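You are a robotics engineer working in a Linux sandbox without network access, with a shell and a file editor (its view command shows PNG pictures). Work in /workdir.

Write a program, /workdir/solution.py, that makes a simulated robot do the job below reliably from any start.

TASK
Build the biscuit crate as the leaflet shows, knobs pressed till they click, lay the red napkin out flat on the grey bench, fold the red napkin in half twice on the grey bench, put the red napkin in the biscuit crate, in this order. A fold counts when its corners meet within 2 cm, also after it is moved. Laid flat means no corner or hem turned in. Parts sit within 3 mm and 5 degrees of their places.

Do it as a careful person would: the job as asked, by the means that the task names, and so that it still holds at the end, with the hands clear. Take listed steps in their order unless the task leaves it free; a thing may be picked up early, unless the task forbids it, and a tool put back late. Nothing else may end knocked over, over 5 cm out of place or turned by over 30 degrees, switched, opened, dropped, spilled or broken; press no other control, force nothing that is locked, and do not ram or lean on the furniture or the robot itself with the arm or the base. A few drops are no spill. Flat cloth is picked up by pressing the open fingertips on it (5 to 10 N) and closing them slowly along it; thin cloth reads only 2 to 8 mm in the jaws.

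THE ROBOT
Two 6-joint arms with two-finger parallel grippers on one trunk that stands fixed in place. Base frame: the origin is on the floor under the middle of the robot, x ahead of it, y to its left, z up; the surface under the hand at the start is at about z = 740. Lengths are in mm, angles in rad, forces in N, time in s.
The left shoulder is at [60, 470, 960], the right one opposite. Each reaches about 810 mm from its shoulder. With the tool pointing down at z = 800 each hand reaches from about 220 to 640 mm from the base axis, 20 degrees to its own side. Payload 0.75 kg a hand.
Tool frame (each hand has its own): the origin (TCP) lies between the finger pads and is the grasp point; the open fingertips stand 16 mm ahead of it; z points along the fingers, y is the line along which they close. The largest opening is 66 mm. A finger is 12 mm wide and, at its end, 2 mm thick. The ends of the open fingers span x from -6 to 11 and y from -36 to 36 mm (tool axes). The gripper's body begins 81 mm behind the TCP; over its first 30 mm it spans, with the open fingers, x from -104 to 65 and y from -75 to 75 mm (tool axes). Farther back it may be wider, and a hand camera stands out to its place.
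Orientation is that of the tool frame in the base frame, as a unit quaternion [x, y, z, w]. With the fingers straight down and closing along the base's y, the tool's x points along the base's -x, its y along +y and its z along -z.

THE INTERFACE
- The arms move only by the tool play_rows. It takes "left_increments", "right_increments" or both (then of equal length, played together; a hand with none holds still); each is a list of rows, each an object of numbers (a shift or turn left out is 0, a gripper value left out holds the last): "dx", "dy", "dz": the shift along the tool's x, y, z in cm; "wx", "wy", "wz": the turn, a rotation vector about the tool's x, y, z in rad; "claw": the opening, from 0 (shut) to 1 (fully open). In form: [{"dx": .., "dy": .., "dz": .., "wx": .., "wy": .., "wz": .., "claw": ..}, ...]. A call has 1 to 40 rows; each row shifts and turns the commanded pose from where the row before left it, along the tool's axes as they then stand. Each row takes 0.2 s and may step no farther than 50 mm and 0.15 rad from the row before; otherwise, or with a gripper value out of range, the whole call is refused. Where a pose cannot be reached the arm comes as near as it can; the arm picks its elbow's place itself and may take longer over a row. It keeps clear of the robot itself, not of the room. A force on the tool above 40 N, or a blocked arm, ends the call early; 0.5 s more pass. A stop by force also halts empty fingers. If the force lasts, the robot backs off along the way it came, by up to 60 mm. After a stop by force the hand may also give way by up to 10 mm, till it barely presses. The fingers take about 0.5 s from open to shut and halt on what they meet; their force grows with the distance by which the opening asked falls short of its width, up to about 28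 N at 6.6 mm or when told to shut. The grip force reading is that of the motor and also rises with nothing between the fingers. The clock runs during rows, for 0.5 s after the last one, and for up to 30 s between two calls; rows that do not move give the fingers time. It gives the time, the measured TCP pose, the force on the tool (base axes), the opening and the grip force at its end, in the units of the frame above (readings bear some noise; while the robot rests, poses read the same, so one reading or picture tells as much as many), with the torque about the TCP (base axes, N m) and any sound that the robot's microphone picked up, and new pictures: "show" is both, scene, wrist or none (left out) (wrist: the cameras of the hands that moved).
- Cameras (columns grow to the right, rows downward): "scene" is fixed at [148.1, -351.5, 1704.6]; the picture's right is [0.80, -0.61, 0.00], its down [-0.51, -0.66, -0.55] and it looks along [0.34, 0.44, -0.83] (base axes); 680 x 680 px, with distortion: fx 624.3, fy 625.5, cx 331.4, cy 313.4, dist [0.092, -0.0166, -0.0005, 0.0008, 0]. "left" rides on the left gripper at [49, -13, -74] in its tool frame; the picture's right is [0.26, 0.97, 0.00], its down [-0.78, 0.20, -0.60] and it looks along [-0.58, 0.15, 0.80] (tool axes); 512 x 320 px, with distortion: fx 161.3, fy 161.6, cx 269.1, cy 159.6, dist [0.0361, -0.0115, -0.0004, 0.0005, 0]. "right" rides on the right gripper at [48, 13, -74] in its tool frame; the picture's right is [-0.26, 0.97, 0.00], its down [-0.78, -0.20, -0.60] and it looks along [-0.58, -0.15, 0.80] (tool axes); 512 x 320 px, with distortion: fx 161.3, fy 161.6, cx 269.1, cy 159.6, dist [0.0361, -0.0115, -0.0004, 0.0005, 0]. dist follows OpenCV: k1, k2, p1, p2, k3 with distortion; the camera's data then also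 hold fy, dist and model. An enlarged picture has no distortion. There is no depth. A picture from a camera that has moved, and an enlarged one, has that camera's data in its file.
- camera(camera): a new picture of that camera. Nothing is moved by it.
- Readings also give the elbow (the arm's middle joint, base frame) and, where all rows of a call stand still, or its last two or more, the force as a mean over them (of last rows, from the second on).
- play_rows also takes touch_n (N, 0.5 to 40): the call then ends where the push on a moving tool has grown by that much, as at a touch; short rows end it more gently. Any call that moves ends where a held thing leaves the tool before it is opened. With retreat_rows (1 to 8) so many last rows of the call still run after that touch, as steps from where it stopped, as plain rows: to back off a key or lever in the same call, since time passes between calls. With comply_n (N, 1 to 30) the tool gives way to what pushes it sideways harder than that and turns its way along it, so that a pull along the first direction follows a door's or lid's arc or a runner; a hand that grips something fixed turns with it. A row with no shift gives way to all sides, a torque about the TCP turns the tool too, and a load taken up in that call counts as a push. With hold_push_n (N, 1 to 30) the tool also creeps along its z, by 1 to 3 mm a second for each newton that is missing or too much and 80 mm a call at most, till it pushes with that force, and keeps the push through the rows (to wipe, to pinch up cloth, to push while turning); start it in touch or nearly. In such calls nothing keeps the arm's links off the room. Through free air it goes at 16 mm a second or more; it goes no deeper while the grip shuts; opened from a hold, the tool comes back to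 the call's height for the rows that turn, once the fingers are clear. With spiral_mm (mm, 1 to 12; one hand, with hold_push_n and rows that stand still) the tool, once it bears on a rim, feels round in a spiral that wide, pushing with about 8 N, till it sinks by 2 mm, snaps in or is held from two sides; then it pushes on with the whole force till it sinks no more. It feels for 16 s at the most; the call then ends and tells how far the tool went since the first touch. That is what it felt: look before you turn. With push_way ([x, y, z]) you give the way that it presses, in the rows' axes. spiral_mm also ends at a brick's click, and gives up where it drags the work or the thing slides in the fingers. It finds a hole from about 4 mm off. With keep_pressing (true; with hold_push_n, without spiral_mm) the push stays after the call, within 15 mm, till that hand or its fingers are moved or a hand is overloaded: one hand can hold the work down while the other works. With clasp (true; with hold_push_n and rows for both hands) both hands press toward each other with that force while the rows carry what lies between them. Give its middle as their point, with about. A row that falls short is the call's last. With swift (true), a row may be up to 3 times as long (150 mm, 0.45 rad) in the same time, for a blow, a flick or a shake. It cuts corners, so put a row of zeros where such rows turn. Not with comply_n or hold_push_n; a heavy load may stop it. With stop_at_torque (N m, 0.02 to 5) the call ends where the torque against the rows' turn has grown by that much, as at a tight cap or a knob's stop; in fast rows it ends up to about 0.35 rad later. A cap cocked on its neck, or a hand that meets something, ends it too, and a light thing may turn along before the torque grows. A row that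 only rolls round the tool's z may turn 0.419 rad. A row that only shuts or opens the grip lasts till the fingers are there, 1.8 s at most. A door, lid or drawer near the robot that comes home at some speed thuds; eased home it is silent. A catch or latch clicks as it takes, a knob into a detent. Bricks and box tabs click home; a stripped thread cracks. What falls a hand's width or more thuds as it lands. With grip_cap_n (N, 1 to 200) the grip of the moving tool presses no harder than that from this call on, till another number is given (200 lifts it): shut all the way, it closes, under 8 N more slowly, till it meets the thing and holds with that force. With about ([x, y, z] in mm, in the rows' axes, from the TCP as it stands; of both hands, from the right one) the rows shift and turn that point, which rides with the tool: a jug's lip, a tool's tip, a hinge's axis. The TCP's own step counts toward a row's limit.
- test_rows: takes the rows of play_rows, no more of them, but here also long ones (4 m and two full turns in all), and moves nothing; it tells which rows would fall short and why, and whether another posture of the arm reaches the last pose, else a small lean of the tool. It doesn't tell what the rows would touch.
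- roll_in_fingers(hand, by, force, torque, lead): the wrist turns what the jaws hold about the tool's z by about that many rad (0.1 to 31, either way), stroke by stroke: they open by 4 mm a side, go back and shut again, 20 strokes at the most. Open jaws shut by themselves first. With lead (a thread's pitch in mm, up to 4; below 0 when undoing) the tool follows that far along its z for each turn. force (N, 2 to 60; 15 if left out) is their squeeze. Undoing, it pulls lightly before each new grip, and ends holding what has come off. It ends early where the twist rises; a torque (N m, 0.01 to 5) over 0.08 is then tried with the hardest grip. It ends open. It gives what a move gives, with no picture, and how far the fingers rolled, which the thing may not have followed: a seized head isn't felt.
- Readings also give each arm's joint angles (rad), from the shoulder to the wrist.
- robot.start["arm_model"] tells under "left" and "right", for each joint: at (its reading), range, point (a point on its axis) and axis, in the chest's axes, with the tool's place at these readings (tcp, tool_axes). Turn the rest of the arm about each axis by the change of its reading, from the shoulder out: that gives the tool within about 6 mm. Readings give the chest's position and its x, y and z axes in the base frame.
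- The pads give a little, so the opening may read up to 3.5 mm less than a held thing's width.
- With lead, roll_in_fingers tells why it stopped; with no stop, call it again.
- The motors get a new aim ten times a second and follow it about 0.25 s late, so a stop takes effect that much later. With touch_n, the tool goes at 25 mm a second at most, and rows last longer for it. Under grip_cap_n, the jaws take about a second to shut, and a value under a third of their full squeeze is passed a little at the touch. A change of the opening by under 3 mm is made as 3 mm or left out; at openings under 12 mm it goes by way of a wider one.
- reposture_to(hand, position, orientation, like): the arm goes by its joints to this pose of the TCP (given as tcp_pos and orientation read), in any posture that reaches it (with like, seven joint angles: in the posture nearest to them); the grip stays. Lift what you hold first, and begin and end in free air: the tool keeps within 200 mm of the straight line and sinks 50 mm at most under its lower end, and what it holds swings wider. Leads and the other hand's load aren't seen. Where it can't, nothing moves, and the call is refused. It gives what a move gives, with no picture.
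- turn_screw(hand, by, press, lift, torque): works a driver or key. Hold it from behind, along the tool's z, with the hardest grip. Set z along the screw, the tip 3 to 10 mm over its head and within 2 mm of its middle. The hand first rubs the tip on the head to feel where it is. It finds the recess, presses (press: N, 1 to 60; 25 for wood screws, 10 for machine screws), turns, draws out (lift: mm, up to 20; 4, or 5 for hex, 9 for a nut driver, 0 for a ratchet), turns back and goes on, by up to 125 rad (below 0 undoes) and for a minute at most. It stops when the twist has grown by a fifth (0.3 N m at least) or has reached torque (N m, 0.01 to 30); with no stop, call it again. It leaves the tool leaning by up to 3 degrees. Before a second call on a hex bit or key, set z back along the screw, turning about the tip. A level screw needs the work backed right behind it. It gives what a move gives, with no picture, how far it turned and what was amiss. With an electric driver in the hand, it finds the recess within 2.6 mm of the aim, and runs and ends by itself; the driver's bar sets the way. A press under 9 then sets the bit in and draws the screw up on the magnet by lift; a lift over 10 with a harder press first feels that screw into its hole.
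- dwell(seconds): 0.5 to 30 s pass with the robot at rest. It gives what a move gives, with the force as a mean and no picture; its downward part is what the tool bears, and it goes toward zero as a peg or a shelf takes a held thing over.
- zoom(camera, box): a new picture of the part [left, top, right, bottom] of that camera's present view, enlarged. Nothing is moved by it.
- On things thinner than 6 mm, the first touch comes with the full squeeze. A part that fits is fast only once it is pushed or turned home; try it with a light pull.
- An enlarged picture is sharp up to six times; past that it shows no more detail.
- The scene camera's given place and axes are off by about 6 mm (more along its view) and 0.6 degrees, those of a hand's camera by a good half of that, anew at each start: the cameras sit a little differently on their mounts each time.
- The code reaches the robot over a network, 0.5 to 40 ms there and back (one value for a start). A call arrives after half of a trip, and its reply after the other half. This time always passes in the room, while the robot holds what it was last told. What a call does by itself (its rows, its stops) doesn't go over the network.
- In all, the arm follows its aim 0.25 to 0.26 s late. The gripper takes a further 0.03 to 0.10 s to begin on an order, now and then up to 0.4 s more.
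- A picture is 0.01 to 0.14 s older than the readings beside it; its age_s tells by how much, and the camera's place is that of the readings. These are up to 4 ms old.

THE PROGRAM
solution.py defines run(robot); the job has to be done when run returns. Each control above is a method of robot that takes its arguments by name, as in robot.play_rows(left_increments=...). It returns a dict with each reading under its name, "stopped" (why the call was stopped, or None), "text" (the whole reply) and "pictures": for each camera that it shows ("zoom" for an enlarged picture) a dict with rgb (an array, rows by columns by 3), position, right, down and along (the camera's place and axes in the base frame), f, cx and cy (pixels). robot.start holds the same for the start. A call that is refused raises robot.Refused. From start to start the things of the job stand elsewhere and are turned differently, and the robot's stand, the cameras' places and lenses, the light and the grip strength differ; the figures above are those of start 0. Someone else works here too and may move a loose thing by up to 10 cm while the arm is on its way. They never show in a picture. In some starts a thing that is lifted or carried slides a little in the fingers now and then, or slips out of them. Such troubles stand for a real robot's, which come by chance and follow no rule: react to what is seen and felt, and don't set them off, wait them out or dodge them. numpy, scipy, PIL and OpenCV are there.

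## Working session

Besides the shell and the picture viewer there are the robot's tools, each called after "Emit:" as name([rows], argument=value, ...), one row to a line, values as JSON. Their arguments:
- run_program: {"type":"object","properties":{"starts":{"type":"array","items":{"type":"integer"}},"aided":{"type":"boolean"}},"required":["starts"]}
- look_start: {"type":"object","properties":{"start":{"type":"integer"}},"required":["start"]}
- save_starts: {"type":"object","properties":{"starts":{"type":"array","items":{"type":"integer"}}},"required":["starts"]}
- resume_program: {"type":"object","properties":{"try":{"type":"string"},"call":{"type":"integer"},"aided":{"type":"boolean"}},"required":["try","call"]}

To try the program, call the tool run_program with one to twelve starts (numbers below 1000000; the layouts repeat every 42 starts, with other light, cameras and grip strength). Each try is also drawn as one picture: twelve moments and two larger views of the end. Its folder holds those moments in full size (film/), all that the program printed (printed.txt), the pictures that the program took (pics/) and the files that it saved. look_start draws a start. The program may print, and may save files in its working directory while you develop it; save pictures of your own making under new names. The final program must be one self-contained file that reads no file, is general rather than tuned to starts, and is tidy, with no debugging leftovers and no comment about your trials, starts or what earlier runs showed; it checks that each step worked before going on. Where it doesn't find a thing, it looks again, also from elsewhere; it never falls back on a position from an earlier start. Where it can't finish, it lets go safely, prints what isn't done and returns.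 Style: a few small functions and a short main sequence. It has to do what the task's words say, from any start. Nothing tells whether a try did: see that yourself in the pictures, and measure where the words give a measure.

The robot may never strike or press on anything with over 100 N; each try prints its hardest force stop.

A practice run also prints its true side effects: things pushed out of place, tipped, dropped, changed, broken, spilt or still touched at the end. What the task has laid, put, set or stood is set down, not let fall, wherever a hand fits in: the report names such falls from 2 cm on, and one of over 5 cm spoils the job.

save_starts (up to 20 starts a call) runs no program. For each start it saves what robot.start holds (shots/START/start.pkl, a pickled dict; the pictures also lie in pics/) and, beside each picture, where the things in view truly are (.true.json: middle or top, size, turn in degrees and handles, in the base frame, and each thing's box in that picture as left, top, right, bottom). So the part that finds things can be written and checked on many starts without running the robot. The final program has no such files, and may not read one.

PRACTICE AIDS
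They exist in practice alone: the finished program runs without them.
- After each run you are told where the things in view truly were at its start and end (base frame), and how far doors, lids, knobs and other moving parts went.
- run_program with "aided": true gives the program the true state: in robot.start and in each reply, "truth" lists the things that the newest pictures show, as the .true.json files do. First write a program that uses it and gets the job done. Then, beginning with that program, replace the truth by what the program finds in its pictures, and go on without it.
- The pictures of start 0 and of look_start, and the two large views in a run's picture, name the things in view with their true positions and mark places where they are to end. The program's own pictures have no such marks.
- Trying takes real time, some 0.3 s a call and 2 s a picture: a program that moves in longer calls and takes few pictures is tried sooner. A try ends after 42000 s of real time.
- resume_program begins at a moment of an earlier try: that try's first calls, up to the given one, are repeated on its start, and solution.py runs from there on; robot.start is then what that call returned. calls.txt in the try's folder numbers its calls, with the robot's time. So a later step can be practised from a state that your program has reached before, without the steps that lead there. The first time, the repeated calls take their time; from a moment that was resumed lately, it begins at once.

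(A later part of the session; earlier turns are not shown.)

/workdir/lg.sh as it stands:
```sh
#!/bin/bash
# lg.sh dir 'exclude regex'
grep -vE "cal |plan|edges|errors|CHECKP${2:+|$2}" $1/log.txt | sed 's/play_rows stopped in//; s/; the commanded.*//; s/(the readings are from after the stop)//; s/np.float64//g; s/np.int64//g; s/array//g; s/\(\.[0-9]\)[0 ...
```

```bash
cd /workdir; cat lib/k_knobs.py
```

```text
# ---------------------------------------------------------------- knobs

STATIONS = (([-100, 30, 0], 175, 68), ([-100, -150, 0], 130, 70), ([20, -20, 0], 150, 75), ([-60, -320, 0], 130, 80))    # from the board
PEG_OUT = PEG_TOP - POST_TOP - 8         # how far a peg stands out of its rail


def hand_points(opening):
    """Points all over the hand, in tool axes."""
    points = [block(*[np.linspace(a, b, (b - a) // 9 + 2) for a, b in box]) for box in HAND_BOXES]
    for z in np.r_[17:-10:-3, -10:-70:-8]:
        back, front, thick = (np.interp(z, [-45, -25, 0, 17], v) for v in ([-28, -20, -9, -1.5], [30, 24, 15, 9], [27, 22, 10, 2]))
        ys = opening / 2 + np.linspace(0, thick, 4)
        points.append(block(np.linspace(back, front, 6), np.r_[ys, -ys], [z]))
    return np.vstack(points)


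def relief(things):
    """A function that tells how far points stay above the bench and the things on it."""
    heights = np.full((1800, 1200), BENCH, np.float32)
    for points in sorted((apply(t.T, v) for t in things for v in t.shape.vertices), key=lambda p: p[:, 2].max()):
        cv2.fillConvexPoly(heights, cv2.convexHull((points[:, :2] + [0, 900]).round().astype(np.int32)), points[:, 2].max())
    heights = cv2.dilate(heights, np.ones((3, 3)))
    return lambda p: (p[:, 2] - heights[(p[:, 1] + 900).astype(int), p[:, 0].astype(int).clip(0)]).min()


def knob_at(head, tilt, toward):
    """The pose of a knob with its head at a point, tipped by tilt toward a heading."""
    return frame(head, turn(Z, toward) @ turn(Y, tilt)) @ frame(-BULB)


def tilt_of(T):
    return np.degrees(np.arccos(np.clip(T[2, 2], -1, 1)))


def match_knob(views, place, cell=0.7, half=48):
    """Rough poses of a knob near a place, the likeliest first: its outline is tried in all attitudes on the red in each picture."""
    span, patches = (np.arange(-half, half) + 0.5) * cell, []
    for picture, eye in views:
        sight = unit(place - eye.T[:3, 3])
        axes = np.array([unit(np.cross(sight, X)), unit(np.cross(sight, np.cross(sight, X)))])
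        at = picture.project(place + span[None, :, None] * axes[0] + span[:, None, None] * axes[1], eye.T) - 0.5
        sign = 2 * picture.likeness("red") - 1 + 0.5 * picture.likeness("robot")
        patches.append((axes, cv2.remap(sign, at.astype(np.float32), None, cv2.INTER_LINEAR)))
    trials, rows = [], np.vstack([axes for axes, _ in patches] + [0.15 * Z])
    for tilt, toward in [(0, 0)] + list(itertools.product((82, 102, 125, 163), range(0, 360, 12))):
        T, score, offsets = knob_at(np.zeros(3), tilt, toward), 0, []
        for axes, sign in patches:
            outline = np.zeros((60, 60), np.float32)
            for vertices in KNOB.vertices:
                cv2.fillConvexPoly(outline, cv2.convexHull(((apply(T, vertices) @ axes.T / cell + 29.5) * 8).astype(np.int32)), 1, shift=3)
            _, top, _, corner = cv2.minMaxLoc(cv2.matchTemplate(sign, outline, cv2.TM_CCORR))
            score, offsets = score + top, offsets + list((np.array(corner) + 30 - half) * cell)
        trials.append((score, shifted(T, place + np.linalg.lstsq(rows, offsets + [0], rcond=None)[0])))
    poses = []
    for _, T in sorted(trials, key=lambda trial: -trial[0]):
        if all(T[:3, 2] @ other[:3, 2] < 0.85 for other in poses):
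            poses.append(T)
    return poses[:4]


def red_spots(cell, picture, eye):
    """The places of the small red patches on the bench that belong to nothing known."""
    known = [thing for thing in cell.built if thing.shape.colour in ("red", "cream")]
    taken = paint(known, lambda p: picture.project(p, eye), eye, tuple(picture.size)) >= 0
    mask = (picture.likeness("red") > 0.5) & ~ndimage.binary_dilation(taken, iterations=4)
    _, _, stats, middles = cv2.connectedComponentsWithStats(mask.astype(np.uint8))
    places = picture.on_level(middles[1:], eye, BENCH + 16)
    areas = stats[1:, 4] * (apply(inv(eye), places)[:, 2] / picture.f) ** 2
    return [(area, p) for p, area in zip(places, areas) if 90 < area < 1500 and 225 < p[0] < 640 and -70 < p[1] < cell.left.wall + 20]


def spot_knobs(cell, station):
    """Places where loose knobs may lie, the likeliest first, as the left hand and the scene camera see them."""
    arm = cell.left
    offset, bearing, elevation = STATIONS[station % len(STATIONS)]
    target = apply(cell.rack.T, offset)
    arm.swing(aimed(arm, target, 320, bearing, elevation))
    arm.grip(OPENING, 1)
    spots = [spot for picture, eye in cell.views([target + block([-200, 300], [-400, 300], [0])], [arm]) for spot in red_spots(cell, picture, eye.T)]
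    places = []
    for _, place in sorted(spots, key=lambda spot: abs(np.log(spot[0] / 480))):
        if all(np.linalg.norm(place - other) > 20 for other in places):
            places.append(place)
    log('spots', np.array(places)[:, :2].ravel() if places else None)
    return places


def measure_knob(cell, place):
    """The knob at a place, seen from two sides; None if there is none."""
    arm, views, bearings = cell.left, [], []
    for turned, elevation in ((55, 62), (-55, 62), (0, 60), (110, 66), (-110, 66), (0, 85), (180, 70)):
        bearing = heading(arm.shoulder - place) + turned
        T = aimed(arm, place, 230, bearing, elevation, -0.4 * turned)
        if len(views) < 2 and arm.posture(T) is not None:
            arm.swing(T)
            arm.grip(OPENING, 1)
            views += cell.views([place + block([-26, 26], [-26, 26], [0])], [arm], scene=False)
    knobs = []
    for T in match_knob(views, place):
        knobs.append(Guess(T, KNOB, 3, (10, 10, 0)))
        cell.fit([(picture, Guess(eye.T, None, 1, 0.15)) for picture, eye in views], knobs[-1:], CLOSE)
    knob = max(knobs, key=lambda k: k.share)
    draw('knob', views, [knob], cell.things)
    log('knob', place, [round(k.share, 2) for k in knobs], apply(knob.T, 14 * Z), 'tilt', np.degrees(np.arccos(knob.T[2, 2])), heading(knob.T[:, 2]))
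    return knob if knob.share > 0.35 else None


def knob_hold(lean, flip, depth, spin=0):
    return frame(BULB, turn(Z, spin) @ turn(Y, lean) @ pointing_down(flip)) @ frame([-3, 0, -depth])


def knob_holds(arm, T, things, rise=0.0):
    """For each way to hold a knob, the easiest tool pose at which the hand has it at T: its cost, the pose, and the posture above it."""
    T = knob_at(apply(T, BULB), tilt_of(T), heading(T[:, 2]))
    hand, room_over, best = hand_points(30), relief(things), {}
    for *way, spin in itertools.product(range(0, 180, 6), (0, 180), (10.5, 13), range(0, 360, 10)):
        pose = T @ knob_hold(*way, spin)
        slant = 180 - tilt_of(pose)
        if slant < 68 and abs(pose[2, 1]) < 0.52 and (room := room_over(apply(pose, hand)) + rise) > -2.5:
            cost = (slant / 35) ** 2 + 6 * pose[2, 1] ** 2 + np.exp(1 - 0.5 * room) * 0.5 + 0.4 * (way[2] > 11)
            least = best.get(tuple(way), (np.inf,))[0]
            if cost < least and cost + (way_up := column(arm, pose, CARRY))[0] < least:
                best[tuple(way)] = cost + way_up[0], pose, way_up[1]
    return best


def plan_knob(cell, takes, seats):
    """The easiest move of a knob to any of the seats: cost, tool pose to take it, tool pose on it, and its pose at the end."""
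    plans = [(np.inf, None, None, None)]
    for ends in (knob_holds(cell.left, seat, cell.things + [Guess(cell.rack.T, BOARD)]) for seat in seats):
        plans += [(cost + ends[way][0] + 0.3 * np.abs(q - ends[way][2]).max() + cell.chance.uniform(0, 0.4),
                   pose, knob_hold(*way), ends[way][1] @ inv(knob_hold(*way))) for way, (cost, pose, q) in takes.items() if way in ends]
    return min(plans, key=lambda plan: plan[0])


def knob_takes(cell, knob, places):
    """The ways to take a knob from where it lies. The bench is taken to be as high as the knob's underside."""
    things = cell.things + [Guess(cell.rack.T, BOARD)]
    rise = np.clip(-relief(things)(knob.corners[np.argsort(knob.corners[:, 2])[:1]]), -2, 4)
    others = [Guess(knob_at(p, 0, 0), KNOB) for p in places if np.linalg.norm((p - apply(knob.T, 14 * Z))[:2]) > 20]
    log('rise', rise)
    return knob_holds(cell.left, knob.T, things + others, rise)


def take_knob(cell, knob, pose):
    """Picks a knob up with the tool at this pose. False if it was not there, or did not stay in the fingers."""
    arm = cell.left
    swing_over(arm, pose, CARRY)
    arm.move(shifted(pose, 32 * Z), width=31, step=15, rest=1)
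    arm.settle()
    views = cell.views([knob.corners], [arm], scene=False)
    head = apply(knob.expect(knob.T, 3, (6, 6, 0)).T, BULB)
    cell.fit(views, [knob], (5,) + CLOSE)
    draw('pick', views, [knob], cell.things)
    log('pick', knob.share, apply(knob.T, BULB) - head, deg(gap(knob.prior, knob.T))[3:], 'tool', pose[:3, 2], pose[:3, 0])
    pose = shifted(pose, apply(knob.T, BULB) - head)
    if knob.share > 0.3 and arm.move(shifted(pose, 20 * Z), pose, step=5, rest=2):
        rep(arm, 'at')
        arm.grip(0, 6)
        rep(arm, 'shut')
        arm.rise(arm.goal[2, 3] + 20, 6)
    arm.rise(CARRY)
    return 15 < arm.width < 26


def watch_knob(cell, knob, seat):
    """Fits the knob to what both hands see of it over its peg. False if it, or the crate, is not to be seen there."""
    rail = min((t for t in cell.built if t.shape is RAIL), key=lambda t: np.linalg.norm(t.T[:3, 3] - seat[:3, 3]))
    anchors = [Guess(cell.base.T, BASE), Guess(rail.T, RAIL, (0.3, 0.3, 0.2), 0.1)]
    views = cell.views([np.vstack([knob.corners, seat[:3, 3] + block([-14, 14], [-14, 14], [-12])])], cell.arms, scene=False, trust=2)
    fit(views, [knob.expect(knob.T, 2.5, (7, 7, 0))] + anchors, [t for t in cell.built if t is not rail], (5,) + CLOSE)
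    draw('peg', views, [knob] + anchors, [t for t in cell.built if t is not rail])
    arm = cell.left #D
    log('  peg', knob.share, [round(a.share, 2) for a in anchors], 'moved', deg(gap(knob.prior, knob.T)), 'off', knob.T[:3, 3] - seat[:3, 3], 'axis', np.degrees(knob.T[:2, 2]), 'err', gap(arm.goal, arm.pose)[:3], 'F', arm.force)
    return knob.share > 0.2 and max(anchor.share for anchor in anchors) > 0.25


def set_on_peg(cell, knob, hold, seat):
    """Lowers the knob in the left hand on to its peg and lets go. False if it does not go on."""
    arm = cell.left

    def look():
        knob.T = arm.pose @ inv(hold)
        return watch_knob(cell, knob, seat) and arm.width > 12

    over = lambda up: shifted(seat @ hold, up * Z)
    is_on = lambda: knob.T[2, 3] - seat[2, 3] < PEG_OUT - 4 and np.linalg.norm((knob.T - seat)[:2, 3]) < 2.5
    swing_over(arm, over(0), CARRY)
    for _ in range(5):
        for up, step in ((PEG_OUT + 14, 8), (PEG_OUT + 5, 3)):
            arm.move(over(arm.goal[2, 3] - over(0)[2, 3] - 3), over(up), step=step, rest=1)
            arm.settle()
            if not look():
                return False
            hold = inv(knob.T) @ arm.pose
        arm.move(over(PEG_OUT + 3), over(1), step=1.5, rest=2)
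        look()
        if not is_on():
            wiggle(arm, 3, 0)
            look()
        if is_on():
            arm.relax(1)
            arm.grip(31)
            arm.rise(CARRY, 15)
            return True
        arm.rise(over(PEG_OUT + 35)[2, 3], 6)
    return False


def press_ways(cell, knob):
    """The ways to set the tips of the nearly shut fingers on top of a knob: cost, arm and tool pose."""
    hand, room_over = hand_points(4), relief([thing for thing in cell.things if thing is not knob])
    for lean, flip, spin in itertools.product(range(0, 41, 4), (0, 180), range(0, 360, 15)):
        R = turn(Z, spin) @ turn(Y, lean) @ pointing_down(flip)
        pose = frame(apply(knob.T, 28 * Z), R) @ frame([np.clip(25 * R[2, 0], -4.5, 4.5) - 3.75, 0, -TIP - 1])
        if room_over(apply(pose, hand)) > 8:
            for arm in cell.arms:
                yield (lean / 10) ** 2 + column(arm, pose, CARRY)[0] + 1.5 * (arm is cell.right), arm, pose


def press_knob(cell, knob):
    """Presses a knob that sits on its peg, harder and harder. True if it clicked."""
    cost, arm, pose = min(press_ways(cell, knob), key=lambda way: way[0])
    log('press plan', cost, arm.side, pose[:3, 2], pose[:3, 1])
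    clicks = arm.clicks
    if arm is cell.right:
        park(cell.left)
    swing_over(arm, pose, CARRY)
    arm.move(shifted(pose, 25 * Z), width=40, step=12, rest=1)
    arm.settle()
    seen = Guess(knob.T, KNOB, (3, 3, 0.5), 0)
    views = cell.views([knob.corners], [arm], scene=False)
    fit(views, [seen], [t for t in cell.things if t is not knob], (5,) + CLOSE)
    draw('press', views, [seen], [t for t in cell.things if t is not knob])
    log('  press look', seen.share, gap(knob.T, seen.T)[:3])
    if seen.share > 0.3:
        pose = shifted(pose, gap(knob.T, seen.T)[:3])
        arm.move(shifted(pose, 12 * Z), width=4, step=5, rest=3)
        arm.settle()
        arm.move(shifted(pose, -2 * Z), step=3, rest=1)
        for force in (6, 10, 14, 18, 21, 24):
            ran = arm.lean_on(-force * Z)
            log('  lean', force, 'off', gap(pose, arm.pose)[:3], 'F', arm.force, 'w', arm.width)
            if not ran or arm.clicks > clicks or arm.pose[2, 3] < pose[2, 3] - 9:
                break
        arm.lean_on(0 * Z)
    arm.rise(CARRY, 12)
    if arm is cell.right:
        watch_from(cell, -110)
    return arm.clicks > clicks


def lay_knob(cell, pose):
    """Sets the knob in the left hand down, with the tool at about this pose."""
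    arm = cell.left
    swing_over(arm, pose, CARRY)
    arm.move(shifted(pose, 25 * Z), step=15)
    arm.move(shifted(pose, -3 * Z), step=4, rest=2)
    arm.play([arm.goal] * 6, np.linspace(22, 34, 6))
    arm.rise(CARRY, 15)


def shift_knob(cell, knob, takes, places):
    """Lays a knob that cannot be taken for a peg on the empty board, where it can: on its side if possible, else as it lies now."""
    spots = [apply(cell.rack.T, [-85, y, 22]) for y in (17.5, -25, 55)]
    spot = next((spot for spot in spots if all(np.linalg.norm((spot - place)[:2]) > 38 for place in places)), spots[0])
    for tilt in (82, tilt_of(knob.T)):
        cost, pose, hold, seat = plan_knob(cell, takes, [knob_at(spot + 7 * (tilt < 45) * Z, tilt, toward) for toward in (90, 180, 270)])
        log('plan rest', tilt, cost)
        if cost < 8.5:
            break
    if cost < np.inf and take_knob(cell, knob, pose):
        lay_knob(cell, seat @ hold)


def fit_knob(cell, knob, places, pegs):
    """Brings a knob on to one of the pegs, or to a better place for that. True if it is on."""
    takes = knob_takes(cell, knob, places)
    cost, pose, hold, seat = plan_knob(cell, takes, [cell.base.T @ peg for peg in pegs])
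    log('plan', cost)
    if cost > 8.5:
        return shift_knob(cell, knob, takes, places)
    if not take_knob(cell, knob, pose):
        return False
    log('seat', seat[:3, 3], 'tool', (seat @ hold)[:3, 2], (seat @ hold)[:3, 0])
    with contextlib.suppress(Failed):
        if set_on_peg(cell, knob, hold, seat):
            cell.built[knob] = min(pegs, key=lambda peg: np.linalg.norm(apply(cell.base.T, peg[:3, 3]) - seat[:3, 3]))
            cell.things.append(knob)
            cell.place_crate(cell.base.T)
            return True
    cell.left.rise(CARRY)
    if cell.left.width > 12:
        lay_knob(cell, pose)


def fit_knobs(cell):
    """Sets a knob on each peg and presses it home. Gives the number of knobs that did not click."""
    pegs, tried, loose = [frame([x, y, POST_TOP + 8]) for x in (-PITCH, PITCH) for y in (-PITCH, PITCH)], [], 0
    watch_from(cell, -110)
    for _ in range(20):
        pegs = [peg for peg in pegs if not any(np.allclose(peg, place) for place in cell.built.values())]
        if not pegs:
            return loose
        log('== knob', len(pegs))
        places, clicks = spot_knobs(cell, len(tried)), cell.left.clicks
        place = min(places, key=lambda p: sum(np.linalg.norm(p - other) < 20 for other in tried), default=None)
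        knob = None if place is None else measure_knob(cell, place)
        find_crate(cell)
        if knob is None or not fit_knob(cell, knob, places, pegs):
            tried.append(np.zeros(3) if place is None else place)
        elif not (cell.left.clicks > clicks or any(press_knob(cell, knob) for _ in range(3))):
            log('NO CLICK')
            loose += 1
    raise Failed("not all knobs are on")
```

```bash
cd /workdir; for s in 17 40 3 7; do echo == $s; ./lg.sh runs/096_start$s 'TRUTH' | tail -25 | cut -c1-260; done
```

```text
== 17
 456 #437 rise 1.32
 466 #441 pick 0.70 [-0.3  0.  -0.5] [-0.7 -0.3  0.2] tool [ 0.   0.4 -0.9] [-0.3  0.9  0.3]
 468 #442 at l p [280.2 360.4 760.8] err [-0.1 -0.4  0.3] [-0.2  0.1 -0.1] F [-0.5  0.4  5.5] w 30.80
 470 #443 shut l p [280.3 360.6 760.4] err [-0.  -0.2 -0. ] [-0. -0.  0.] F [-2.6  3.4  7.1] w 21.00
 484 #450 == knob 3
 486 #454 spots [318.6 333.1 311.3 268.  404.5 381.3]
 494 #460 knob [318.6 333.1 756. ] [0.78, 0.49, 0.35, 0.44] [317.4 332.1 757.3] tilt 80.93 147.76
 494 #461 crate 0 0.77 [ 0.1  0.4 -0.1]
 494 #461 rise 1.64
 499 #462 RETRY fit_knobs the left arm cannot reach [313. 335. 801.]
 508 #469 == knob 3
 510 #473 spots [318.5 333.8 311.4 268.2 402.9 384. ]
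 518 #479 knob [318.5 333.8 756. ] [0.82, 0.54, 0.34, 0.47] [317.4 331.8 757.2] tilt 81.25 147.75
 518 #480 crate 0 0.75 [ 0.  -0.6  0. ]
 518 #480 rise 1.64
 526 #484 pick 0.84 [-0.7  1.5  0.9] [0.4 0.6 0.5] tool [ 0.3 -0.2 -0.9] [-0.8  0.5 -0.4]
 526 #484 RETRY fit_knobs the left arm cannot reach [313. 336. 770.]
 537 #491 == knob 3
 539 #495 spots [318.6 333.8 311.4 268.2 402.9 384. ]
 546 #501 knob [318.6 333.8 756. ] [0.84, 0.55, 0.33, 0.44] [317.4 331.8 757.2] tilt 81.05 147.75
 546 #502 crate 0 0.74 [ 0.1  0.2 -0. ]
 546 #502 rise 1.76
 555 #506 pick 0.84 [-0.4  1.4  0.7] [0.5 0.6 0.6] tool [ 0.3 -0.2 -0.9] [-0.8  0.5 -0.4]
 555 #506 RETRY fit_knobs the left arm cannot reach [313. 336. 769.]
 555 #506 FAILED the left arm cannot reach [313. 336. 769.]
== 40
 849 #762 knob [429.6 442.1 756. ] [0.42, 0.29, 0.31, 0.22] [417.6 429.4 761.2] tilt 122.86 151.97
 849 #763 crate 0 0.63 [-0.  0. -0.]
 849 #763 rise 4.00
 857 #768 pick 0.24 [-0.  -2.4 -0.1] [-2.2 -0.5  2.7] tool [-0.  0. -1.] [-0.9  0.5  0.1]
 859 #769 == knob 1
 859 #769 RETRY fit_knobs the left arm cannot reach [431.  59. 988.]
 869 #776 == knob 1
 871 #780 spots [429.6 442.1 425.9 361.1]
 878 #787 knob [429.6 442.1 756. ] [0.29, 0.39, 0.33, 0.22] [418.  429.4 761.2] tilt 123.45 151.67
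 878 #788 crate 0 0.64 [0.3 0.2 0. ]
 878 #788 rise 4.00
 887 #793 pick 0.26 [-0.1 -2.5  0.1] [-2.2  0.3  3.2] tool [-0.  0. -1.] [-0.9  0.5  0. ]
 889 #794 == knob 1
 891 #798 spots [426.2 361.2 429.3 442.2]
 898 #804 knob [426.2 361.2 756. ] [0.27, 0.37, 0.26, 0.32] [415.7 349.3 760.9] tilt 127.57 156.40
 898 #805 crate 0 0.61 [-0.   0.1 -0. ]
 898 #805 rise 4.00
 906 #809 pick 0.24 [ 0.1 -1.   0.1] [-0.6 -0.1  0.7] tool [ 0. -0. -1.] [-0.9  0.4 -0. ]
 908 #810 == knob 1
 910 #814 spots [425.8 361.2 429.7 442.1]
 917 #820 knob [425.8 361.2 756. ] [0.23, 0.29, 0.21, 0.31] [416.5 350.1 758.9] tilt 81.18 177.99
 917 #821 crate 0 0.61 [ 0.1  0.1 -0. ]
 917 #821 == knob 1
 917 #821 RETRY fit_knobs the left arm cannot reach [431.  59. 988.]
 917 #821 FAILED the left arm cannot reach [431.  59. 988.]
== 3
 745 #652 pick 0.33 [-0.3 -0.9  0.3] [ 1.6 -1.5 -0.5] tool [-0. -0. -1.] [-0. -1.  0.]
 747 #653 at l p [393.5 333.5 775.1] err [ 0.9 -0.3  3.3] [ 0.  -0.4  0.1] F [ 0.9  0.2 15.7] w 31.30
 749 #654 shut l p [391.8 333.2 774.8] err [-0.8 -0.6  3.1] [-0.3  0.1  0.1] F [-4.6  0.5 16.9] w 19.60
 762 #661 == knob 1
 762 #661 RETRY fit_knobs the left arm cannot reach [411.  37. 988.]
 772 #668 == knob 1
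 774 #672 spots [396.5 421.4]
 781 #679 knob [396.5 421.4 756. ] [0.24, 0.44, 0.2, 0.16] [393.1 410.9 759.3] tilt 125.56 -64.05
 781 #680 crate 0 0.67 [-0.3 -0.4 -0.2]
 781 #680 rise 4.00
 792 #685 pick 0.15 [-0.  -0.5 -0.1] [-0.5 -0.  -0.3] tool [ 0. -0. -1.] [ 0.4 -0.9  0. ]
 794 #686 == knob 1
 798 #690 spots [396.4 421.1]
 806 #697 knob [396.4 421.1 756. ] [0.27, 0.41, 0.31, 0.15] [393.1 411.2 758.9] tilt 125.87 -63.20
 806 #698 crate 0 0.69 [-0.2  0.  -0.1]
 806 #698 rise 4.00
 806 #698 == knob 1
 814 #703 spots [396.5 421. ]
 822 #710 knob [396.5 421.  756. ] [0.3, 0.4, 0.2, 0.11] [393.  410.8 759.4] tilt 125.73 -63.75
 822 #711 crate 0 0.67 [0.1 0.2 0. ]
 822 #711 rise 4.00
 831 #716 pick 0.25 [-0.6 -1.2  0.9] [ 0.2  1.  -1. ] tool [ 0. -0. -1.] [-0.4  0.9 -0. ]
 832 #717 == knob 1
 832 #717 RETRY fit_knobs the left arm cannot reach [411.  37. 988.]
 832 #717 FAILED the left arm cannot reach [411.  37. 988.]
== 7
 757 #651 knob [326.  397.4 756. ] [0.93, 0.46, 0.29, 0.47] [323.4 394.7 755.9] tilt 81.80 -149.49
 757 #652 crate 0 0.64 [ 0.  0. -0.]
 757 #652 rise 2.87
 768 #656 pick 0.73 [-0.  -0.8  1.3] [-0.5  0.8  0.1] tool [ 0.4  0.2 -0.9] [-0.8 -0.4 -0.5]
 770 #657 at l p [317.3 392.2 768.7] err [-1.   1.3  0.3] [0.4 0.3 0.3] F [-3.9  3.1  4.5] w 31.10
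 772 #658 shut l p [318.1 391.9 768.7] err [-0.2  1.   0.3] [0.2 0.3 0.1] F [-2.8  2.1  3.9] w 20.80
 775 #660 seat [518.8 190.4 806.6] tool [-0.2 -0.8 -0.6] [-0.1 -0.6  0.8]
 781 #665   peg 0.74 [0.43, 0.67] moved [ 1.4 -0.6  0.3  0.6 -0.1 -0. ] off [ 0.1  0.4 23.2] axis [ 0.  -0.9] err [-1.2  0.9 -2.1] F [-0.6  0.7  3.5]
 784 #669   peg 0.72 [0.44, 0.67] moved [ 0.5 -0.  -0.5  0.3 -0.5 -0. ] off [-0.4  1.  14.3] axis [-0.4 -0.7] err [-0.8  0.9 -1.1] F [-1.1  0.4  3.7]
 788 #672   peg 0.79 [0.49, 0.68] moved [-0.6  0.4  0.2  0.8  0.6  0. ] off [ 3.7 -1.  10. ] axis [-0.1 -0.1] err [ 4.1 -1.1  8.7] F [-10.8   3.3   9.6]
 794 #675   peg 0.72 [0.52, 0.69] moved [-0.7  0.8  0.5  1.9  1.3  0. ] off [ 6.  -1.3  9.9] axis [ 0.3 -1.1] err [ 6.3 -1.8  8.3] F [-6.5  1.8  7.1]
 799 #680   peg 0.68 [0.41, 0.63] moved [-0.6  0.8  0.6  1.6  1.1 -0. ] off [ 0.1  1.4 25.3] axis [ 0.9 -1.4] err [ 0.6  0.6 -0.3] F [-1.1  1.6  3.4]
 802 #684   peg 0.70 [0.42, 0.7] moved [ 0.1  0.2 -0.   0.7  0.3  0. ] off [ 1.1  1.3 15. ] axis [ 0.2 -0.7] err [ 0.9  1.  -0.9] F [ 1.7 -0.2  3. ]
 805 #687   peg 0.76 [0.49, 0.69] moved [-0.5  0.2 -0.1  0.4 -0.  -0. ] off [0.4 0.2 2.8] axis [ 0.1 -0.4] err [0.9 0.  1.9] F [-14.2   3.9   4.6]
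 814 #694   press look 0.84 [-1.1  0.1  0. ]
 820 #698    SOUND heard: snap
 820 #698   lean 6 off [-0.4 -0.1 -1.2] F [ 6.4 -3.8 17.9] w 3.80
 823 #700 == knob 2
 826 #704 spots [416.6 328.9 355.7 220.6]
 832 #710 knob [355.7 220.6 756. ] [0.57, 0.31, 0.46, 0.52] [356.3 216.6 750. ] tilt 99.82 10.93
 832 #711 crate 0 0.66 [-0.1 -0.1 -0.1]
 832 #711 rise 1.85
 832 #711 == knob 2
 832 #711 RETRY fit_knobs the left arm cannot reach [426.  25. 988.]
 832 #711 FAILED the left arm cannot reach [426.  25. 988.]
```

```bash
cd /workdir; for s in 17 40 3 7; do echo == $s; grep -E "== knob|plan|knob \[|RETRY|spots|pick " runs/096_start$s/log.txt | grep -v TRUTH | head -40 | cut -c1-200; done; cat lib/j_crate.py
```

```text
== 17
  50 #88   plan right 0.06 [ 523.8 -286.2  742.    -0.    -0.   -14. ] 1
  56 #91   plan right 0.06 [ 523.4 -287.7  742.    -0.    -0.   -14. ] 1
 103 #113 plan 0.17 0
 122 #132 plan 2.23 0.69
 135 #141 RETRY <lambda> a part has slipped out of the fingers
 145 #151 plan 2.26 0.69
 186 #187 plan 0.33 0.00
 232 #228 plan 0.23 0.00
 269 #264 plan 3.99 1.93
 306 #300 plan 0.29 0.00
 348 #341 plan 3.88 1.93
 385 #380 == knob 4
 388 #384 spots [276.8 424.9 318.5 333.8 280.5 360.8 311.4 268.2]
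 396 #391 knob [276.8 424.9 756. ] [0.64, 0.82, 0.36, 0.2] [277.4 427.8 749.6] tilt 83.33 -100.35
 396 #392 plan 5.59
 407 #397 pick 1.00 [-0.3  0.2 -0.3] [ 0.8 -0.2 -0.4] tool [-0.   0.5 -0.9] [0.3 0.8 0.5]
 430 #416 press plan 0.48 left [ 0.  -0.1 -1. ] [1.  0.3 0. ]
 445 #426 == knob 3
 448 #430 spots [280.5 360.7 318.5 333.9 311.4 268.2]
 456 #436 knob [280.5 360.7 756. ] [0.92, 0.5, 0.29, 0.5] [281.4 364.9 749.4] tilt 81.98 109.16
 456 #437 plan 10.44
 456 #437 plan rest 82 3.39
 466 #441 pick 0.70 [-0.3  0.  -0.5] [-0.7 -0.3  0.2] tool [ 0.   0.4 -0.9] [-0.3  0.9  0.3]
 484 #450 == knob 3
 486 #454 spots [318.6 333.1 311.3 268.  404.5 381.3]
 494 #460 knob [318.6 333.1 756. ] [0.78, 0.49, 0.35, 0.44] [317.4 332.1 757.3] tilt 80.93 147.76
 494 #461 plan 7.37
 499 #462 RETRY fit_knobs the left arm cannot reach [313. 335. 801.]
 508 #469 == knob 3
 510 #473 spots [318.5 333.8 311.4 268.2 402.9 384. ]
 518 #479 knob [318.5 333.8 756. ] [0.82, 0.54, 0.34, 0.47] [317.4 331.8 757.2] tilt 81.25 147.75
 518 #480 plan 7.16
 526 #484 pick 0.84 [-0.7  1.5  0.9] [0.4 0.6 0.5] tool [ 0.3 -0.2 -0.9] [-0.8  0.5 -0.4]
 526 #484 RETRY fit_knobs the left arm cannot reach [313. 336. 770.]
 537 #491 == knob 3
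 539 #495 spots [318.6 333.8 311.4 268.2 402.9 384. ]
 546 #501 knob [318.6 333.8 756. ] [0.84, 0.55, 0.33, 0.44] [317.4 331.8 757.2] tilt 81.05 147.75
 546 #502 plan 7.31
 555 #506 pick 0.84 [-0.4  1.4  0.7] [0.5 0.6 0.6] tool [ 0.3 -0.2 -0.9] [-0.8  0.5 -0.4]
 555 #506 RETRY fit_knobs the left arm cannot reach [313. 336. 769.]
== 40
  64 #107   plan right 0.04 [ 528.2 -286.5  742.     0.    -0.     2. ] 1
  70 #110   plan right 0.04 [ 528.3 -289.   742.     0.    -0.     2. ] 1
 122 #136 plan 0.21 0
 128 #148 plan 0.32 0
 145 #159 plan 2.69 1.23
 182 #195 plan 0.34 0.00
 219 #231 plan 0.20 0.00
 255 #267 plan 3.66 1.93
 291 #303 plan 0.27 0.00
 325 #339 plan 3.42 1.93
 361 #378 == knob 4
 364 #382 spots [329.4 385.3 277.4 352.7 287.3 488.1 336.3 252.3]
 371 #388 knob [329.4 385.3 756. ] [0.85, 0.31, 0.23, 0.29] [329.4 384.9 758.2] tilt 2.28 24.27
 371 #389 plan 0.31
 383 #393 pick 0.85 [-0.5 -0.3 -0.3] [ 0.7 -4.5  0. ] tool [-0.1  0.  -1. ] [-1.   0.3  0.1]
 405 #412 press plan 0.01 left [ 0.  0. -1.] [0.7 0.7 0. ]
 417 #422 == knob 3
 420 #426 spots [287.4 488.4 277.4 352.7 336.3 252.2]
 428 #433 knob [287.4 488.4 756. ] [0.58, 0.27, 0.31, 0.43] [285.9 494.  748.6] tilt 98.60 62.60
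 428 #434 plan inf
 428 #434 plan rest 82 1.63
 440 #440 pick 0.42 [ 0.1  0.2 -1.5] [-0.5 -0.2 -2.6] tool [-0.1 -0.1 -1. ] [ 0.5  0.9 -0.1]
 459 #450 == knob 3
 461 #454 spots [277.8 352.9 425.5 403.1 339.9 249.2]
 469 #460 knob [277.8 352.9 756. ] [0.68, 0.32, 0.32, 0.54] [278.1 357.2 749. ] tilt 99.80 132.81
 469 #461 plan 10.47
 469 #461 plan rest 82 1.49
 479 #465 pick 0.80 [-0.9 -0.3  0.3] [ 1.4 -0.1 -5.7] tool [-0.  0. -1.] [-0.7  0.7  0. ]
 497 #474 == knob 3
 499 #478 spots [425.5 402.7 425.7 361.2 341.9 253.3 410.4 348.3 254.8  75.3]
 506 #484 knob [425.5 402.7 756. ] [0.79, 0.53, 0.4, 0.27] [413.1 389.9 765.8] tilt 86.57 84.48
 506 #485 plan 4.37
 517 #490 pick 0.90 [-0.  -0.3  0.3] [-0.9  0.1  0.4] tool [-0.1 -0.7 -0.7] [-0.1 -0.7  0.7]
 545 #507 == knob 3
 545 #507 RETRY fit_knobs the left arm cannot reach [431.  59. 988.]
 556 #515 == knob 3
 558 #519 spots [426.7 403.4 425.9 361.3 336.1 252.3 267.   29. ]
 564 #525 knob [426.7 403.4 756. ] [0.5, 0.34, 0.33, 0.34] [414.2 390.6 766.3] tilt 100.92 73.42
 564 #529 plan 5.82
 575 #534 pick 0.88 [ 0.2 -0.5  1.8] [3.1 0.3 5.6] tool [-0.2 -0.6 -0.8] [-0.2 -0.7  0.7]
== 3
  50 #88   plan right 0.05 [ 507.8 -318.1  742.    -0.    -0.   -10. ] 1
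  56 #91   plan right 0.05 [ 507.9 -317.6  742.    -0.    -0.   -10. ] 1
 102 #113 plan 0.24 0
 123 #137 plan 3.38 1.93
 161 #173 plan 0.33 0.00
 205 #214 plan 0.18 0.00
 242 #250 plan 3.97 1.93
 278 #286 plan 0.25 0.00
 311 #322 plan 3.72 1.93
 347 #361 == knob 4
 350 #365 spots [303.1 489.9 266.7 243.1 319.9 348.7 278.5 415.9]
 358 #372 knob [303.1 489.9 756. ] [0.93, 0.53, 0.35, 0.51] [297.7 488.3 755.6] tilt 80.65 156.75
 358 #373 plan 5.54
 370 #379 pick 0.79 [-0.8 -0.3  1.4] [0.2 0.4 0. ] tool [ 0.3 -0.3 -0.9] [-0.9  0.3 -0.3]
 415 #414 press plan 0.00 left [ 0.  0. -1.] [0.7 0.7 0. ]
 430 #424 == knob 3
 432 #428 spots [266.3 243.2 319.9 348.7 278.5 415.9]
 439 #434 knob [266.3 243.2 756. ] [0.84, 0.24, 0.51, 0.29] [265.8 244.6 748.2] tilt 83.47 -36.27
 439 #435 plan 12.46
 439 #435 plan rest 82 1.00
 450 #439 pick 0.86 [-0.9  0.1  1.2] [-1.5 -2.1 -0.2] tool [ 0. -0. -1.] [-0.8  0.6 -0. ]
 468 #448 == knob 3
 470 #452 spots [320.2 349.  278.7 415.7 396.5 388.1 401.8 367.9]
 477 #458 knob [320.2 349.  756. ] [0.84, 0.24, 0.44, 0.27] [317.  346.  755.6] tilt 82.56 -1.04
 477 #459 plan 4.73
 486 #463 pick 0.96 [-0.5 -0.4  1.8] [ 0.  -0.1 -0.1] tool [-0.6  0.  -0.8] [-0.8  0.   0.6]
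 508 #482 press plan 4.70 right [ 0.2  0.2 -1. ] [-0.7  0.7  0. ]
 531 #495 == knob 2
 533 #499 spots [278.7 415.7 396.6 388.  402.6 367.6]
 541 #506 knob [278.7 415.7 756. ] [0.87, 0.27, 0.49, 0.25] [274.3 418.8 747.4] tilt 103.38 -119.85
 541 #507 plan 9.67
 541 #507 plan rest 82 3.73
 553 #512 pick 0.73 [-0.3 -1.7  1.8] [-0.9  0.7 -0.4] tool [ 0.2  0.4 -0.9] [-0.4 -0.8 -0.4]
 572 #521 == knob 2
 575 #525 spots [394.9 372.4 389.8 333.4]
 582 #531 knob [394.9 372.4 756. ] [0.82, 0.46, 0.29, 0.3] [392.9 373.2 766.2] tilt 86.45 -91.78
 582 #532 plan 4.52
 592 #536 pick 0.66 [ 0.4 -0.9  1.3] [0.6 0.  0.5] tool [ 0.   0.7 -0.7] [-0.  -0.7 -0.7]
 618 #551 == knob 2
 618 #551 RETRY fit_knobs the left arm cannot reach [411.  37. 988.]
== 7
  61 #100   plan right 0.03 [ 503.8 -261.6  742.     0.    -0.     6. ] 1
  66 #103   plan right 0.03 [ 505.5 -278.   742.     0.    -0.     6. ] 1
 106 #131   plan right 0.11 [ 524.5 -243.8  742.     0.     0.    92. ] 1
 112 #134   plan right 0.11 [ 524.  -243.8  742.     0.     0.    92. ] 1
 163 #159 plan 0.22 0
 180 #175 plan 2.35 1.23
 215 #211 plan 0.32 0.00
 252 #247 plan 0.20 0.00
 287 #283 plan 3.09 1.23
 323 #319 plan 0.26 0.00
 356 #355 plan 3.08 1.23
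 390 #392 == knob 4
 393 #396 spots [286.5 250.9 324.4 400.5 344.9 448.8 352.2 220.2]
 400 #402 knob [286.5 250.9 756. ] [0.58, 0.38, 0.31, 0.62] [282.9 249.2 751. ] tilt 126.61 -172.33
 400 #403 plan inf
 400 #403 plan rest 82 2.69
 413 #407 pick 0.39 [ 0.1  0.1 -0.2] [-0.3 -0.   0.4] tool [ 0.  0. -1.] [-1.  -0.1 -0. ]
 431 #417 == knob 4
 435 #422 spots [421.2 367.  343.  448.3 325.3 398.7 353.1 218.2]
 442 #428 knob [421.2 367.  756. ] [0.34, 0.23, 0.37, 0.32] [416.3 352.2 761.2] tilt 165.06 69.00
 442 #429 plan inf
 442 #429 plan rest 82 inf
 442 #429 plan rest 165.06 5.12
 453 #433 pick 0.31 [-0.5  0.2  0.1] [0.9 1.3 0.4] tool [ 0.  0. -1.] [0.4 0.9 0.1]
 470 #442 == knob 4
 473 #446 spots [416.8 333.1 343.2 447.8 325.5 398.7 355.6 220.5]
 480 #452 knob [416.8 333.1 756. ] [0.39, 0.31, 0.23, 0.31] [411.3 322.8 768.4] tilt 94.84 84.09
 480 #453 plan 5.23
 489 #458 pick 0.22 [ 0.4  0.2 -0.4] [-1.6  0.1 -1. ] tool [-0.1 -0.8 -0.6] [ 0.1  0.6 -0.8]
 490 #459 == knob 4
 490 #459 RETRY fit_knobs the left arm cannot reach [426.  25. 988.]
 501 #467 == knob 4
 503 #471 spots [416.6 333.1 343.1 447.8 325.2 398.8 352.4 220.3]
 510 #477 knob [416.6 333.1 756. ] [0.32, 0.22, 0.51, 0.37] [411.3 317.9 761.3] tilt 163.38 80.97
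 510 #478 plan inf
 510 #478 plan rest 82 inf
 510 #478 plan rest 163.38 5.01
 523 #482 pick 0.33 [-1.1  0.9  0.6] [0.1 0.2 0.1] tool [-0. -0. -1.] [-0.2 -1.   0. ]
 540 #491 == knob 4
 544 #495 spots [343.  448.2 325.4 398.7 423.  411.4 352.9 217.8]


# ---------------------------------------------------------------- sides and rails

CRATE_AT = frame([398, 72, BENCH], turn(Z, -3))      # where the left arm reaches all of the crate
CARRY = BENCH + 165                                  # with the tool this high, what it carries clears the crate


def strain(q):
    """How awkward a posture is: near a joint's end, with the elbow stretched, or with the wrist straight."""
    room = np.minimum(q - LIMITS[:, 0], LIMITS[:, 1] - q)
    return 10 * np.maximum(0.25 - room, 0).sum() + 3 * max(1.0 - q[2], 0) + 6 * max(0.5 - abs(q[4]), 0) + 0.5 * (q[4] < 0) + 0.1 * abs(q[5])


def column(arm, T, top):
    """The strain of going straight down to T from the height top, and the posture up there."""
    start = arm.posture(T)
    postures = None if start is None else arm.postures(line(T, shifted(T, (top - T[2, 3]) * Z), step=45), start)
    return (np.inf, None) if postures is None else (max(map(strain, [start] + postures)), postures[-1])


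def swing_over(arm, T, top):
    cost, q = column(arm, T, top)
    if q is None:
        raise Failed(f"the {arm.side} arm cannot reach {T[:3, 3].round()}")
    arm.swing(shifted(T, (top - T[2, 3]) * Z), q)


def grip_height(part):
    return 32.0 if part.shape is RAIL else part.shape.corners[:, 2].max() - 14


def wall_holds(part):
    """The ways to hold a side or a rail in its middle, leaning along it, each with a cost."""
    return [((lean / 18) ** 2, frame(grip_height(part) * Z, turn(Y, lean) @ pointing_down(flip)) @ frame(-3 * X))
            for flip in (0, 180) for lean in range(-40, 41, 5)]


def cheapest(arm, ways):
    """Of ways (cost, tool pose at the start, at the end, ...), the one that is easiest for the arm."""
    def effort(way):
        (a, first), (b, last) = (column(arm, T, max(CARRY, T[2, 3] + 50)) for T in way[1:3])
        return way[0] + a + b + (0.3 * np.abs(first - last).max() if np.isfinite(a + b) else 0)
    cost, best = min(((effort(way), way) for way in ways), key=lambda pair: pair[0])
    log('plan', cost, best[0])
    if not np.isfinite(cost):
        raise Failed(f"a part of the crate is out of the {arm.side} arm's reach")
    return best


def watch_from(cell, bearing):
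    """Turns a hand's camera on the crate: the left one from the left, else the right one."""
    cell.watcher = cell.left if bearing > 0 else cell.right
    poses = [aimed(cell.watcher, cell.base.T[:3, 3] + 40 * Z, distance, bearing, elevation) for distance, elevation in ((400, 36), (450, 55), (560, 40))]
    cell.watcher.swing(next((T for T in poses if cell.watcher.posture(T) is not None), poses[0]))


def find_crate(cell):
    """Checks that the crate is where it was, and looks for it if it is not."""
    base, arm = cell.base, cell.watcher
    for attempt in range(4):
        before = base.expect(base.T, (8, 8, 0), (0, 0, 3)).T
        cell.fit(cell.views([base.corners], cell.arms if attempt > 1 else [arm], scene=attempt > 0), [base], (12,) + NEAR)
        log('crate', attempt, base.share, deg(gap(before, base.T))[[0, 1, 5]])
        if base.share > 0.3:
            return cell.place_crate(base.T)
        cell.place_crate(before)
        picture, eye = (arm.camera.shoot(), arm.eye(arm.joints)) if attempt == 1 else (cell.scene.shoot(), cell.scene_eye)
        search(picture, eye, [base, *cell.built], 140, range(-45, 45, 3))
    raise Failed("the crate is not to be seen")


def crate_holds(cell):
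    """Where the crate, as far as it is built, can be held to draw it along."""
    if not cell.built:
        return [(0, frame([-PITCH, y, 45], pointing_down(yaw))) for y in (-PITCH, PITCH) for yaw in (0, 90, -90)]
    tops = {tuple(place[:2, 3]): (part, place) for part, place in cell.built.items() if part.shape is not KNOB}
    return [(cost, place @ hold) for part, place in tops.values() for cost, hold in wall_holds(part)]


def move_crate(cell, arm, goal, within):
    """Draws the crate over the bench while the other hand watches, going past the goal by as much as it lags."""
    base, bearing = cell.base, -110 if arm is cell.left else 100
    arrived = lambda: np.all(np.abs(gap(base.T, goal)[[0, 1, 5]]) < [within, within, within / 90])
    park(arm)
    watch_from(cell, bearing)
    find_crate(cell)
    for _ in range(5):
        log('move', deg(gap(base.T, goal))[[0, 1, 5]])
        if arrived():
            return
        hold = cheapest(arm, [(cost, base.T @ hold, goal @ hold, hold) for cost, hold in crate_holds(cell)])[3]
        swing_over(arm, base.T @ hold, CARRY + 15)
        arm.move(shifted(base.T @ hold, 60 * Z), width=46, rest=1)
        before = base.T
        find_crate(cell)
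        if np.linalg.norm(gap(before, base.T)[:3]) < 8:
            arm.move(base.T @ hold, step=8, rest=1)
            arm.grip(0, 4)
            rep(arm, 'post')
            for _ in range(4):
                if arrived() or arm.width < 3:
                    break
                start, step = arm.goal @ inv(hold), gap(base.T, goal) * [1, 1, 0, 0, 0, 1]
                arm.play([T @ hold for T in line(start, nudged(start, step), step=np.clip(np.linalg.norm(step) / 30, 5, 10))])
                cell.place_crate(frame((arm.pose @ inv(hold))[:3, 3] * [1, 1, 0] + BENCH * Z, goal[:3, :3]))
                if np.linalg.norm(step) > 150:
                    watch_from(cell, bearing)
                find_crate(cell)
                log('  dragged', deg(gap(base.T, goal))[[0, 1, 5]], arm.force)
            arm.relax()
            arm.grip(46)
        arm.rise(CARRY + 15)
        find_crate(cell)
    raise Failed("the crate does not come to where it is needed")


def take_part(cell, part, hold, opening):
    """Lifts a side or a rail off the board. Gives the tool's pose on it."""
    arm = cell.left
    swing_over(arm, part.T @ hold, CARRY)
    arm.move(shifted(part.T @ hold, 60 * Z), width=opening, rest=1)
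    arm.settle()
    part.expect(part.T, (3, 3, 0), (0.2, 0, 1))
    views = cell.views([part.corners], [arm], scene=False)
    cell.fit(views, [part])
    draw('take', views, [part], cell.things)
    log('take', part.share, deg(gap(part.prior, part.T)))
    if part.share < 0.2:
        part.T = part.prior
        raise Failed("a side or a rail is not where it was")
    arm.move(shifted(part.T @ hold, 40 * Z), part.T @ hold, step=8, rest=1)
    arm.grip(0, 4)
    rep(arm, 'shut')
    hold = inv(part.T) @ arm.pose
    hold[1, 3] = 0
    arm.rise(arm.goal[2, 3] + 25, 6)
    arm.rise(CARRY + 25)
    rep(arm, 'lifted')
    check_grip(arm)
    return hold


def check_grip(arm):
    arm.read(arm.robot.dwell(seconds=0.5))
    if arm.width < 2.5:
        raise Failed("a part has slipped out of the fingers")


def best_fit(cell, views, part, starts, shift, tilt, enough=1.0):
    """Fits a part from each of some poses till one fit is good enough, and keeps the best."""
    fits = []
    for T in starts:
        cell.fit([(picture, Guess(eye.T, None, 0.5, 0.1)) for picture, eye in views], [part.expect(T, shift, tilt)], (14,) + NEAR)
        fits.append((part.share, part.T))
        if part.share > enough:
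            break
    log('   best fit', [round(f[0], 2) for f in fits])
    share, part.T = max(fits, key=lambda pair: pair[0])
    return share


def find_part(cell, part, places):
    """Looks for a side or a rail that has been moved or has fallen: at each of some places, and then round them."""
    arm, alike = cell.left, [thing for thing in cell.things if thing is not part and thing.shape.colour == part.shape.colour]
    for T, wide in [(T, wide) for wide in (False, True) for T in places]:
        arm.swing(aimed(arm, T[:3, 3], 330, heading(arm.shoulder - T[:3, 3]), 62))
        arm.grip(OPENING, 1)
        views, starts = cell.views([T[:3, 3] + block(*[np.multiply([-1, 1], 140 + 90 * wide)] * 2, [20])], [arm]), []
        for tilt in (0, 30, -30) + (90, -90) * wide:
            part.T = T @ frame(R=turn(X, tilt))
            if wide:
                search(views[1][0], views[1][1].T, [part], 130, range(-90, 90, 5), alike)
            starts += [part.T] + [part.T @ frame(20 * Z, turn(Y, slant)) for slant in (-11, 0, 11) if not wide and not tilt]
        share = best_fit(cell, views, part, starts, 8, (12, 4, 4), 0.55)
        draw('find', views, [part], cell.things)
        log('find part', share, part.T[:3, 3], part.T[:3, 2])
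        if share > 0.3:
            return
    raise Failed("a side or a rail is not to be seen")


def watch_part(cell, part, hold):
    """Looks at the part in the left hand and at the crate. Gives the tool's pose on the part."""
    arm, base = cell.left, cell.base
    check_grip(arm)
    part.T = arm.pose @ inv(hold)
    ends = [apply(part.T, block([x - 25, x + 25], [-20, 20], [-50, 40])) for x in (-105, 105)]
    views = cell.views(ends + [np.vstack([part.corners, base.corners])], [cell.right], scene=False)
    fit_both = lambda: cell.fit(views, [part.expect(part.T, (4, 1, 4), (0.7, 3, 0.7)), base.expect(base.T, (3, 3, 0), (0, 0, 1))])
    fit_both()
    if part.share < 0.4:                 # it may have slid in the fingers
        slides = [frame(hold[:3, 3] - down * Z, turn(Y, twist)) @ frame(-hold[:3, 3]) for down in (0, 12, 22) for twist in (0, -12, 12, -24, 24)]
        if best_fit(cell, views, part, [part.prior @ slide for slide in slides], (6, 1, 6), (0.7, 5, 0.7), 0.5) < 0.2:
            part.T = arm.pose @ inv(hold)
        fit_both()
    cell.place_crate(base.T)
    if base.share < 0.25:
        find_crate(cell)
    draw('watch', views, [part, base], cell.things)
    log('  watch', part.share, base.share, 'part', deg(gap(part.prior, part.T)), 'base', deg(gap(base.prior, base.T))[[0, 1, 5]], 'err', gap(arm.goal, arm.pose)[:3], 'F', arm.force)
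    return inv(part.T) @ arm.pose


def misfit(part, seat):
    """How far each end of a side or a rail is from its place, in the place's axes."""
    ends = np.array([-PITCH * X, PITCH * X])
    return apply(inv(seat) @ part.T, ends) - ends


def wiggle(arm, radius, twist):
    T = arm.goal
    circles = [np.r_[radius * min(1, a / 540) * level(a), 0, 0, twist * np.sin(np.radians(0.6 * a))] for a in range(0, 1080, 45)]
    arm.play([nudged(T, step) for step in circles] + [T, T], lead=False)


def fit_part(cell, part, place, bearing):
    """Takes a side or a rail from the board and lowers it into its place (given in the base's frame)."""
    arm = cell.left
    opening, entry = (28, PEG_TOP - POST_TOP) if part.shape is RAIL else (20, POST_TOP - FLOOR)
    places = (place, place @ frame(R=turn(Z, 180)))
    if part.T[2, 2] < 0.7:
        raise Failed("a side or a rail has fallen over")
    hold, place = cheapest(arm, [(cost, part.T @ hold, cell.base.T @ p @ hold, hold, p) for cost, hold in wall_holds(part) for p in places])[3:]
    hold = take_part(cell, part, hold, opening)
    watch_from(cell, bearing)
    over = lambda up: shifted(cell.base.T @ place @ hold, up * Z)
    highest = lambda: misfit(part, cell.base.T @ place)[:, 2].max()
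    swing_over(arm, over(0), max(CARRY, over(PEG_TOP - place[2, 3] + 35)[2, 3]))
    for _ in range(8):
        for up, step in ((PEG_TOP - place[2, 3] + 14, 8), (entry + 6, 4)):
            arm.move(over(arm.goal[2, 3] - over(0)[2, 3] - 5), over(up), step=step, rest=1)
            arm.settle()
            hold = watch_part(cell, part, hold)
            log('   misfit', up, misfit(part, cell.base.T @ place).ravel())
        arm.move(over(entry + 4), over(entry - 10), step=2, rest=2)
        hold = watch_part(cell, part, hold)
        log('   misfit in', misfit(part, cell.base.T @ place).ravel())
        if highest() > entry - 4.5:
            wiggle(arm, 2.5, 0.01)
            hold = watch_part(cell, part, hold)
            log('   misfit wiggled', misfit(part, cell.base.T @ place).ravel())
        if highest() <= entry - 4.5:
            arm.move(over(entry - 13), over(-4), step=4, rest=2)
            hold = watch_part(cell, part, hold)
            log('   misfit down', misfit(part, cell.base.T @ place).ravel())
            if highest() < 2.5:
                break
        arm.rise(over(PEG_TOP - place[2, 3] + 35)[2, 3], 6)
    else:
        raise Failed("a side or a rail does not go into its place")
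    arm.relax(1)
    arm.grip(opening + 4)
    arm.rise(CARRY)
    cell.built[part] = place
    cell.place_crate(cell.base.T)


def build_walls(cell, parts):
    green, cream, red, other_green, rail, other_rail = parts
    for part, x, y in ((cream, 1, 0), (red, -1, 0), (green, 0, 1), (other_green, 0, -1), (rail, 0, 1), (other_rail, 0, -1)):
        log('== part', part.shape.colour, x, y)
        place = frame([x * PITCH, y * PITCH, POST_TOP if part.shape is RAIL else FLOOR], turn(Z, 90 * x))
        haunts = part.T, cell.base.T @ place
        persist(cell, lambda _: fit_part(cell, part, place, -70 if x < 0 else -110), 4, lambda _: find_part(cell, part, haunts))
```

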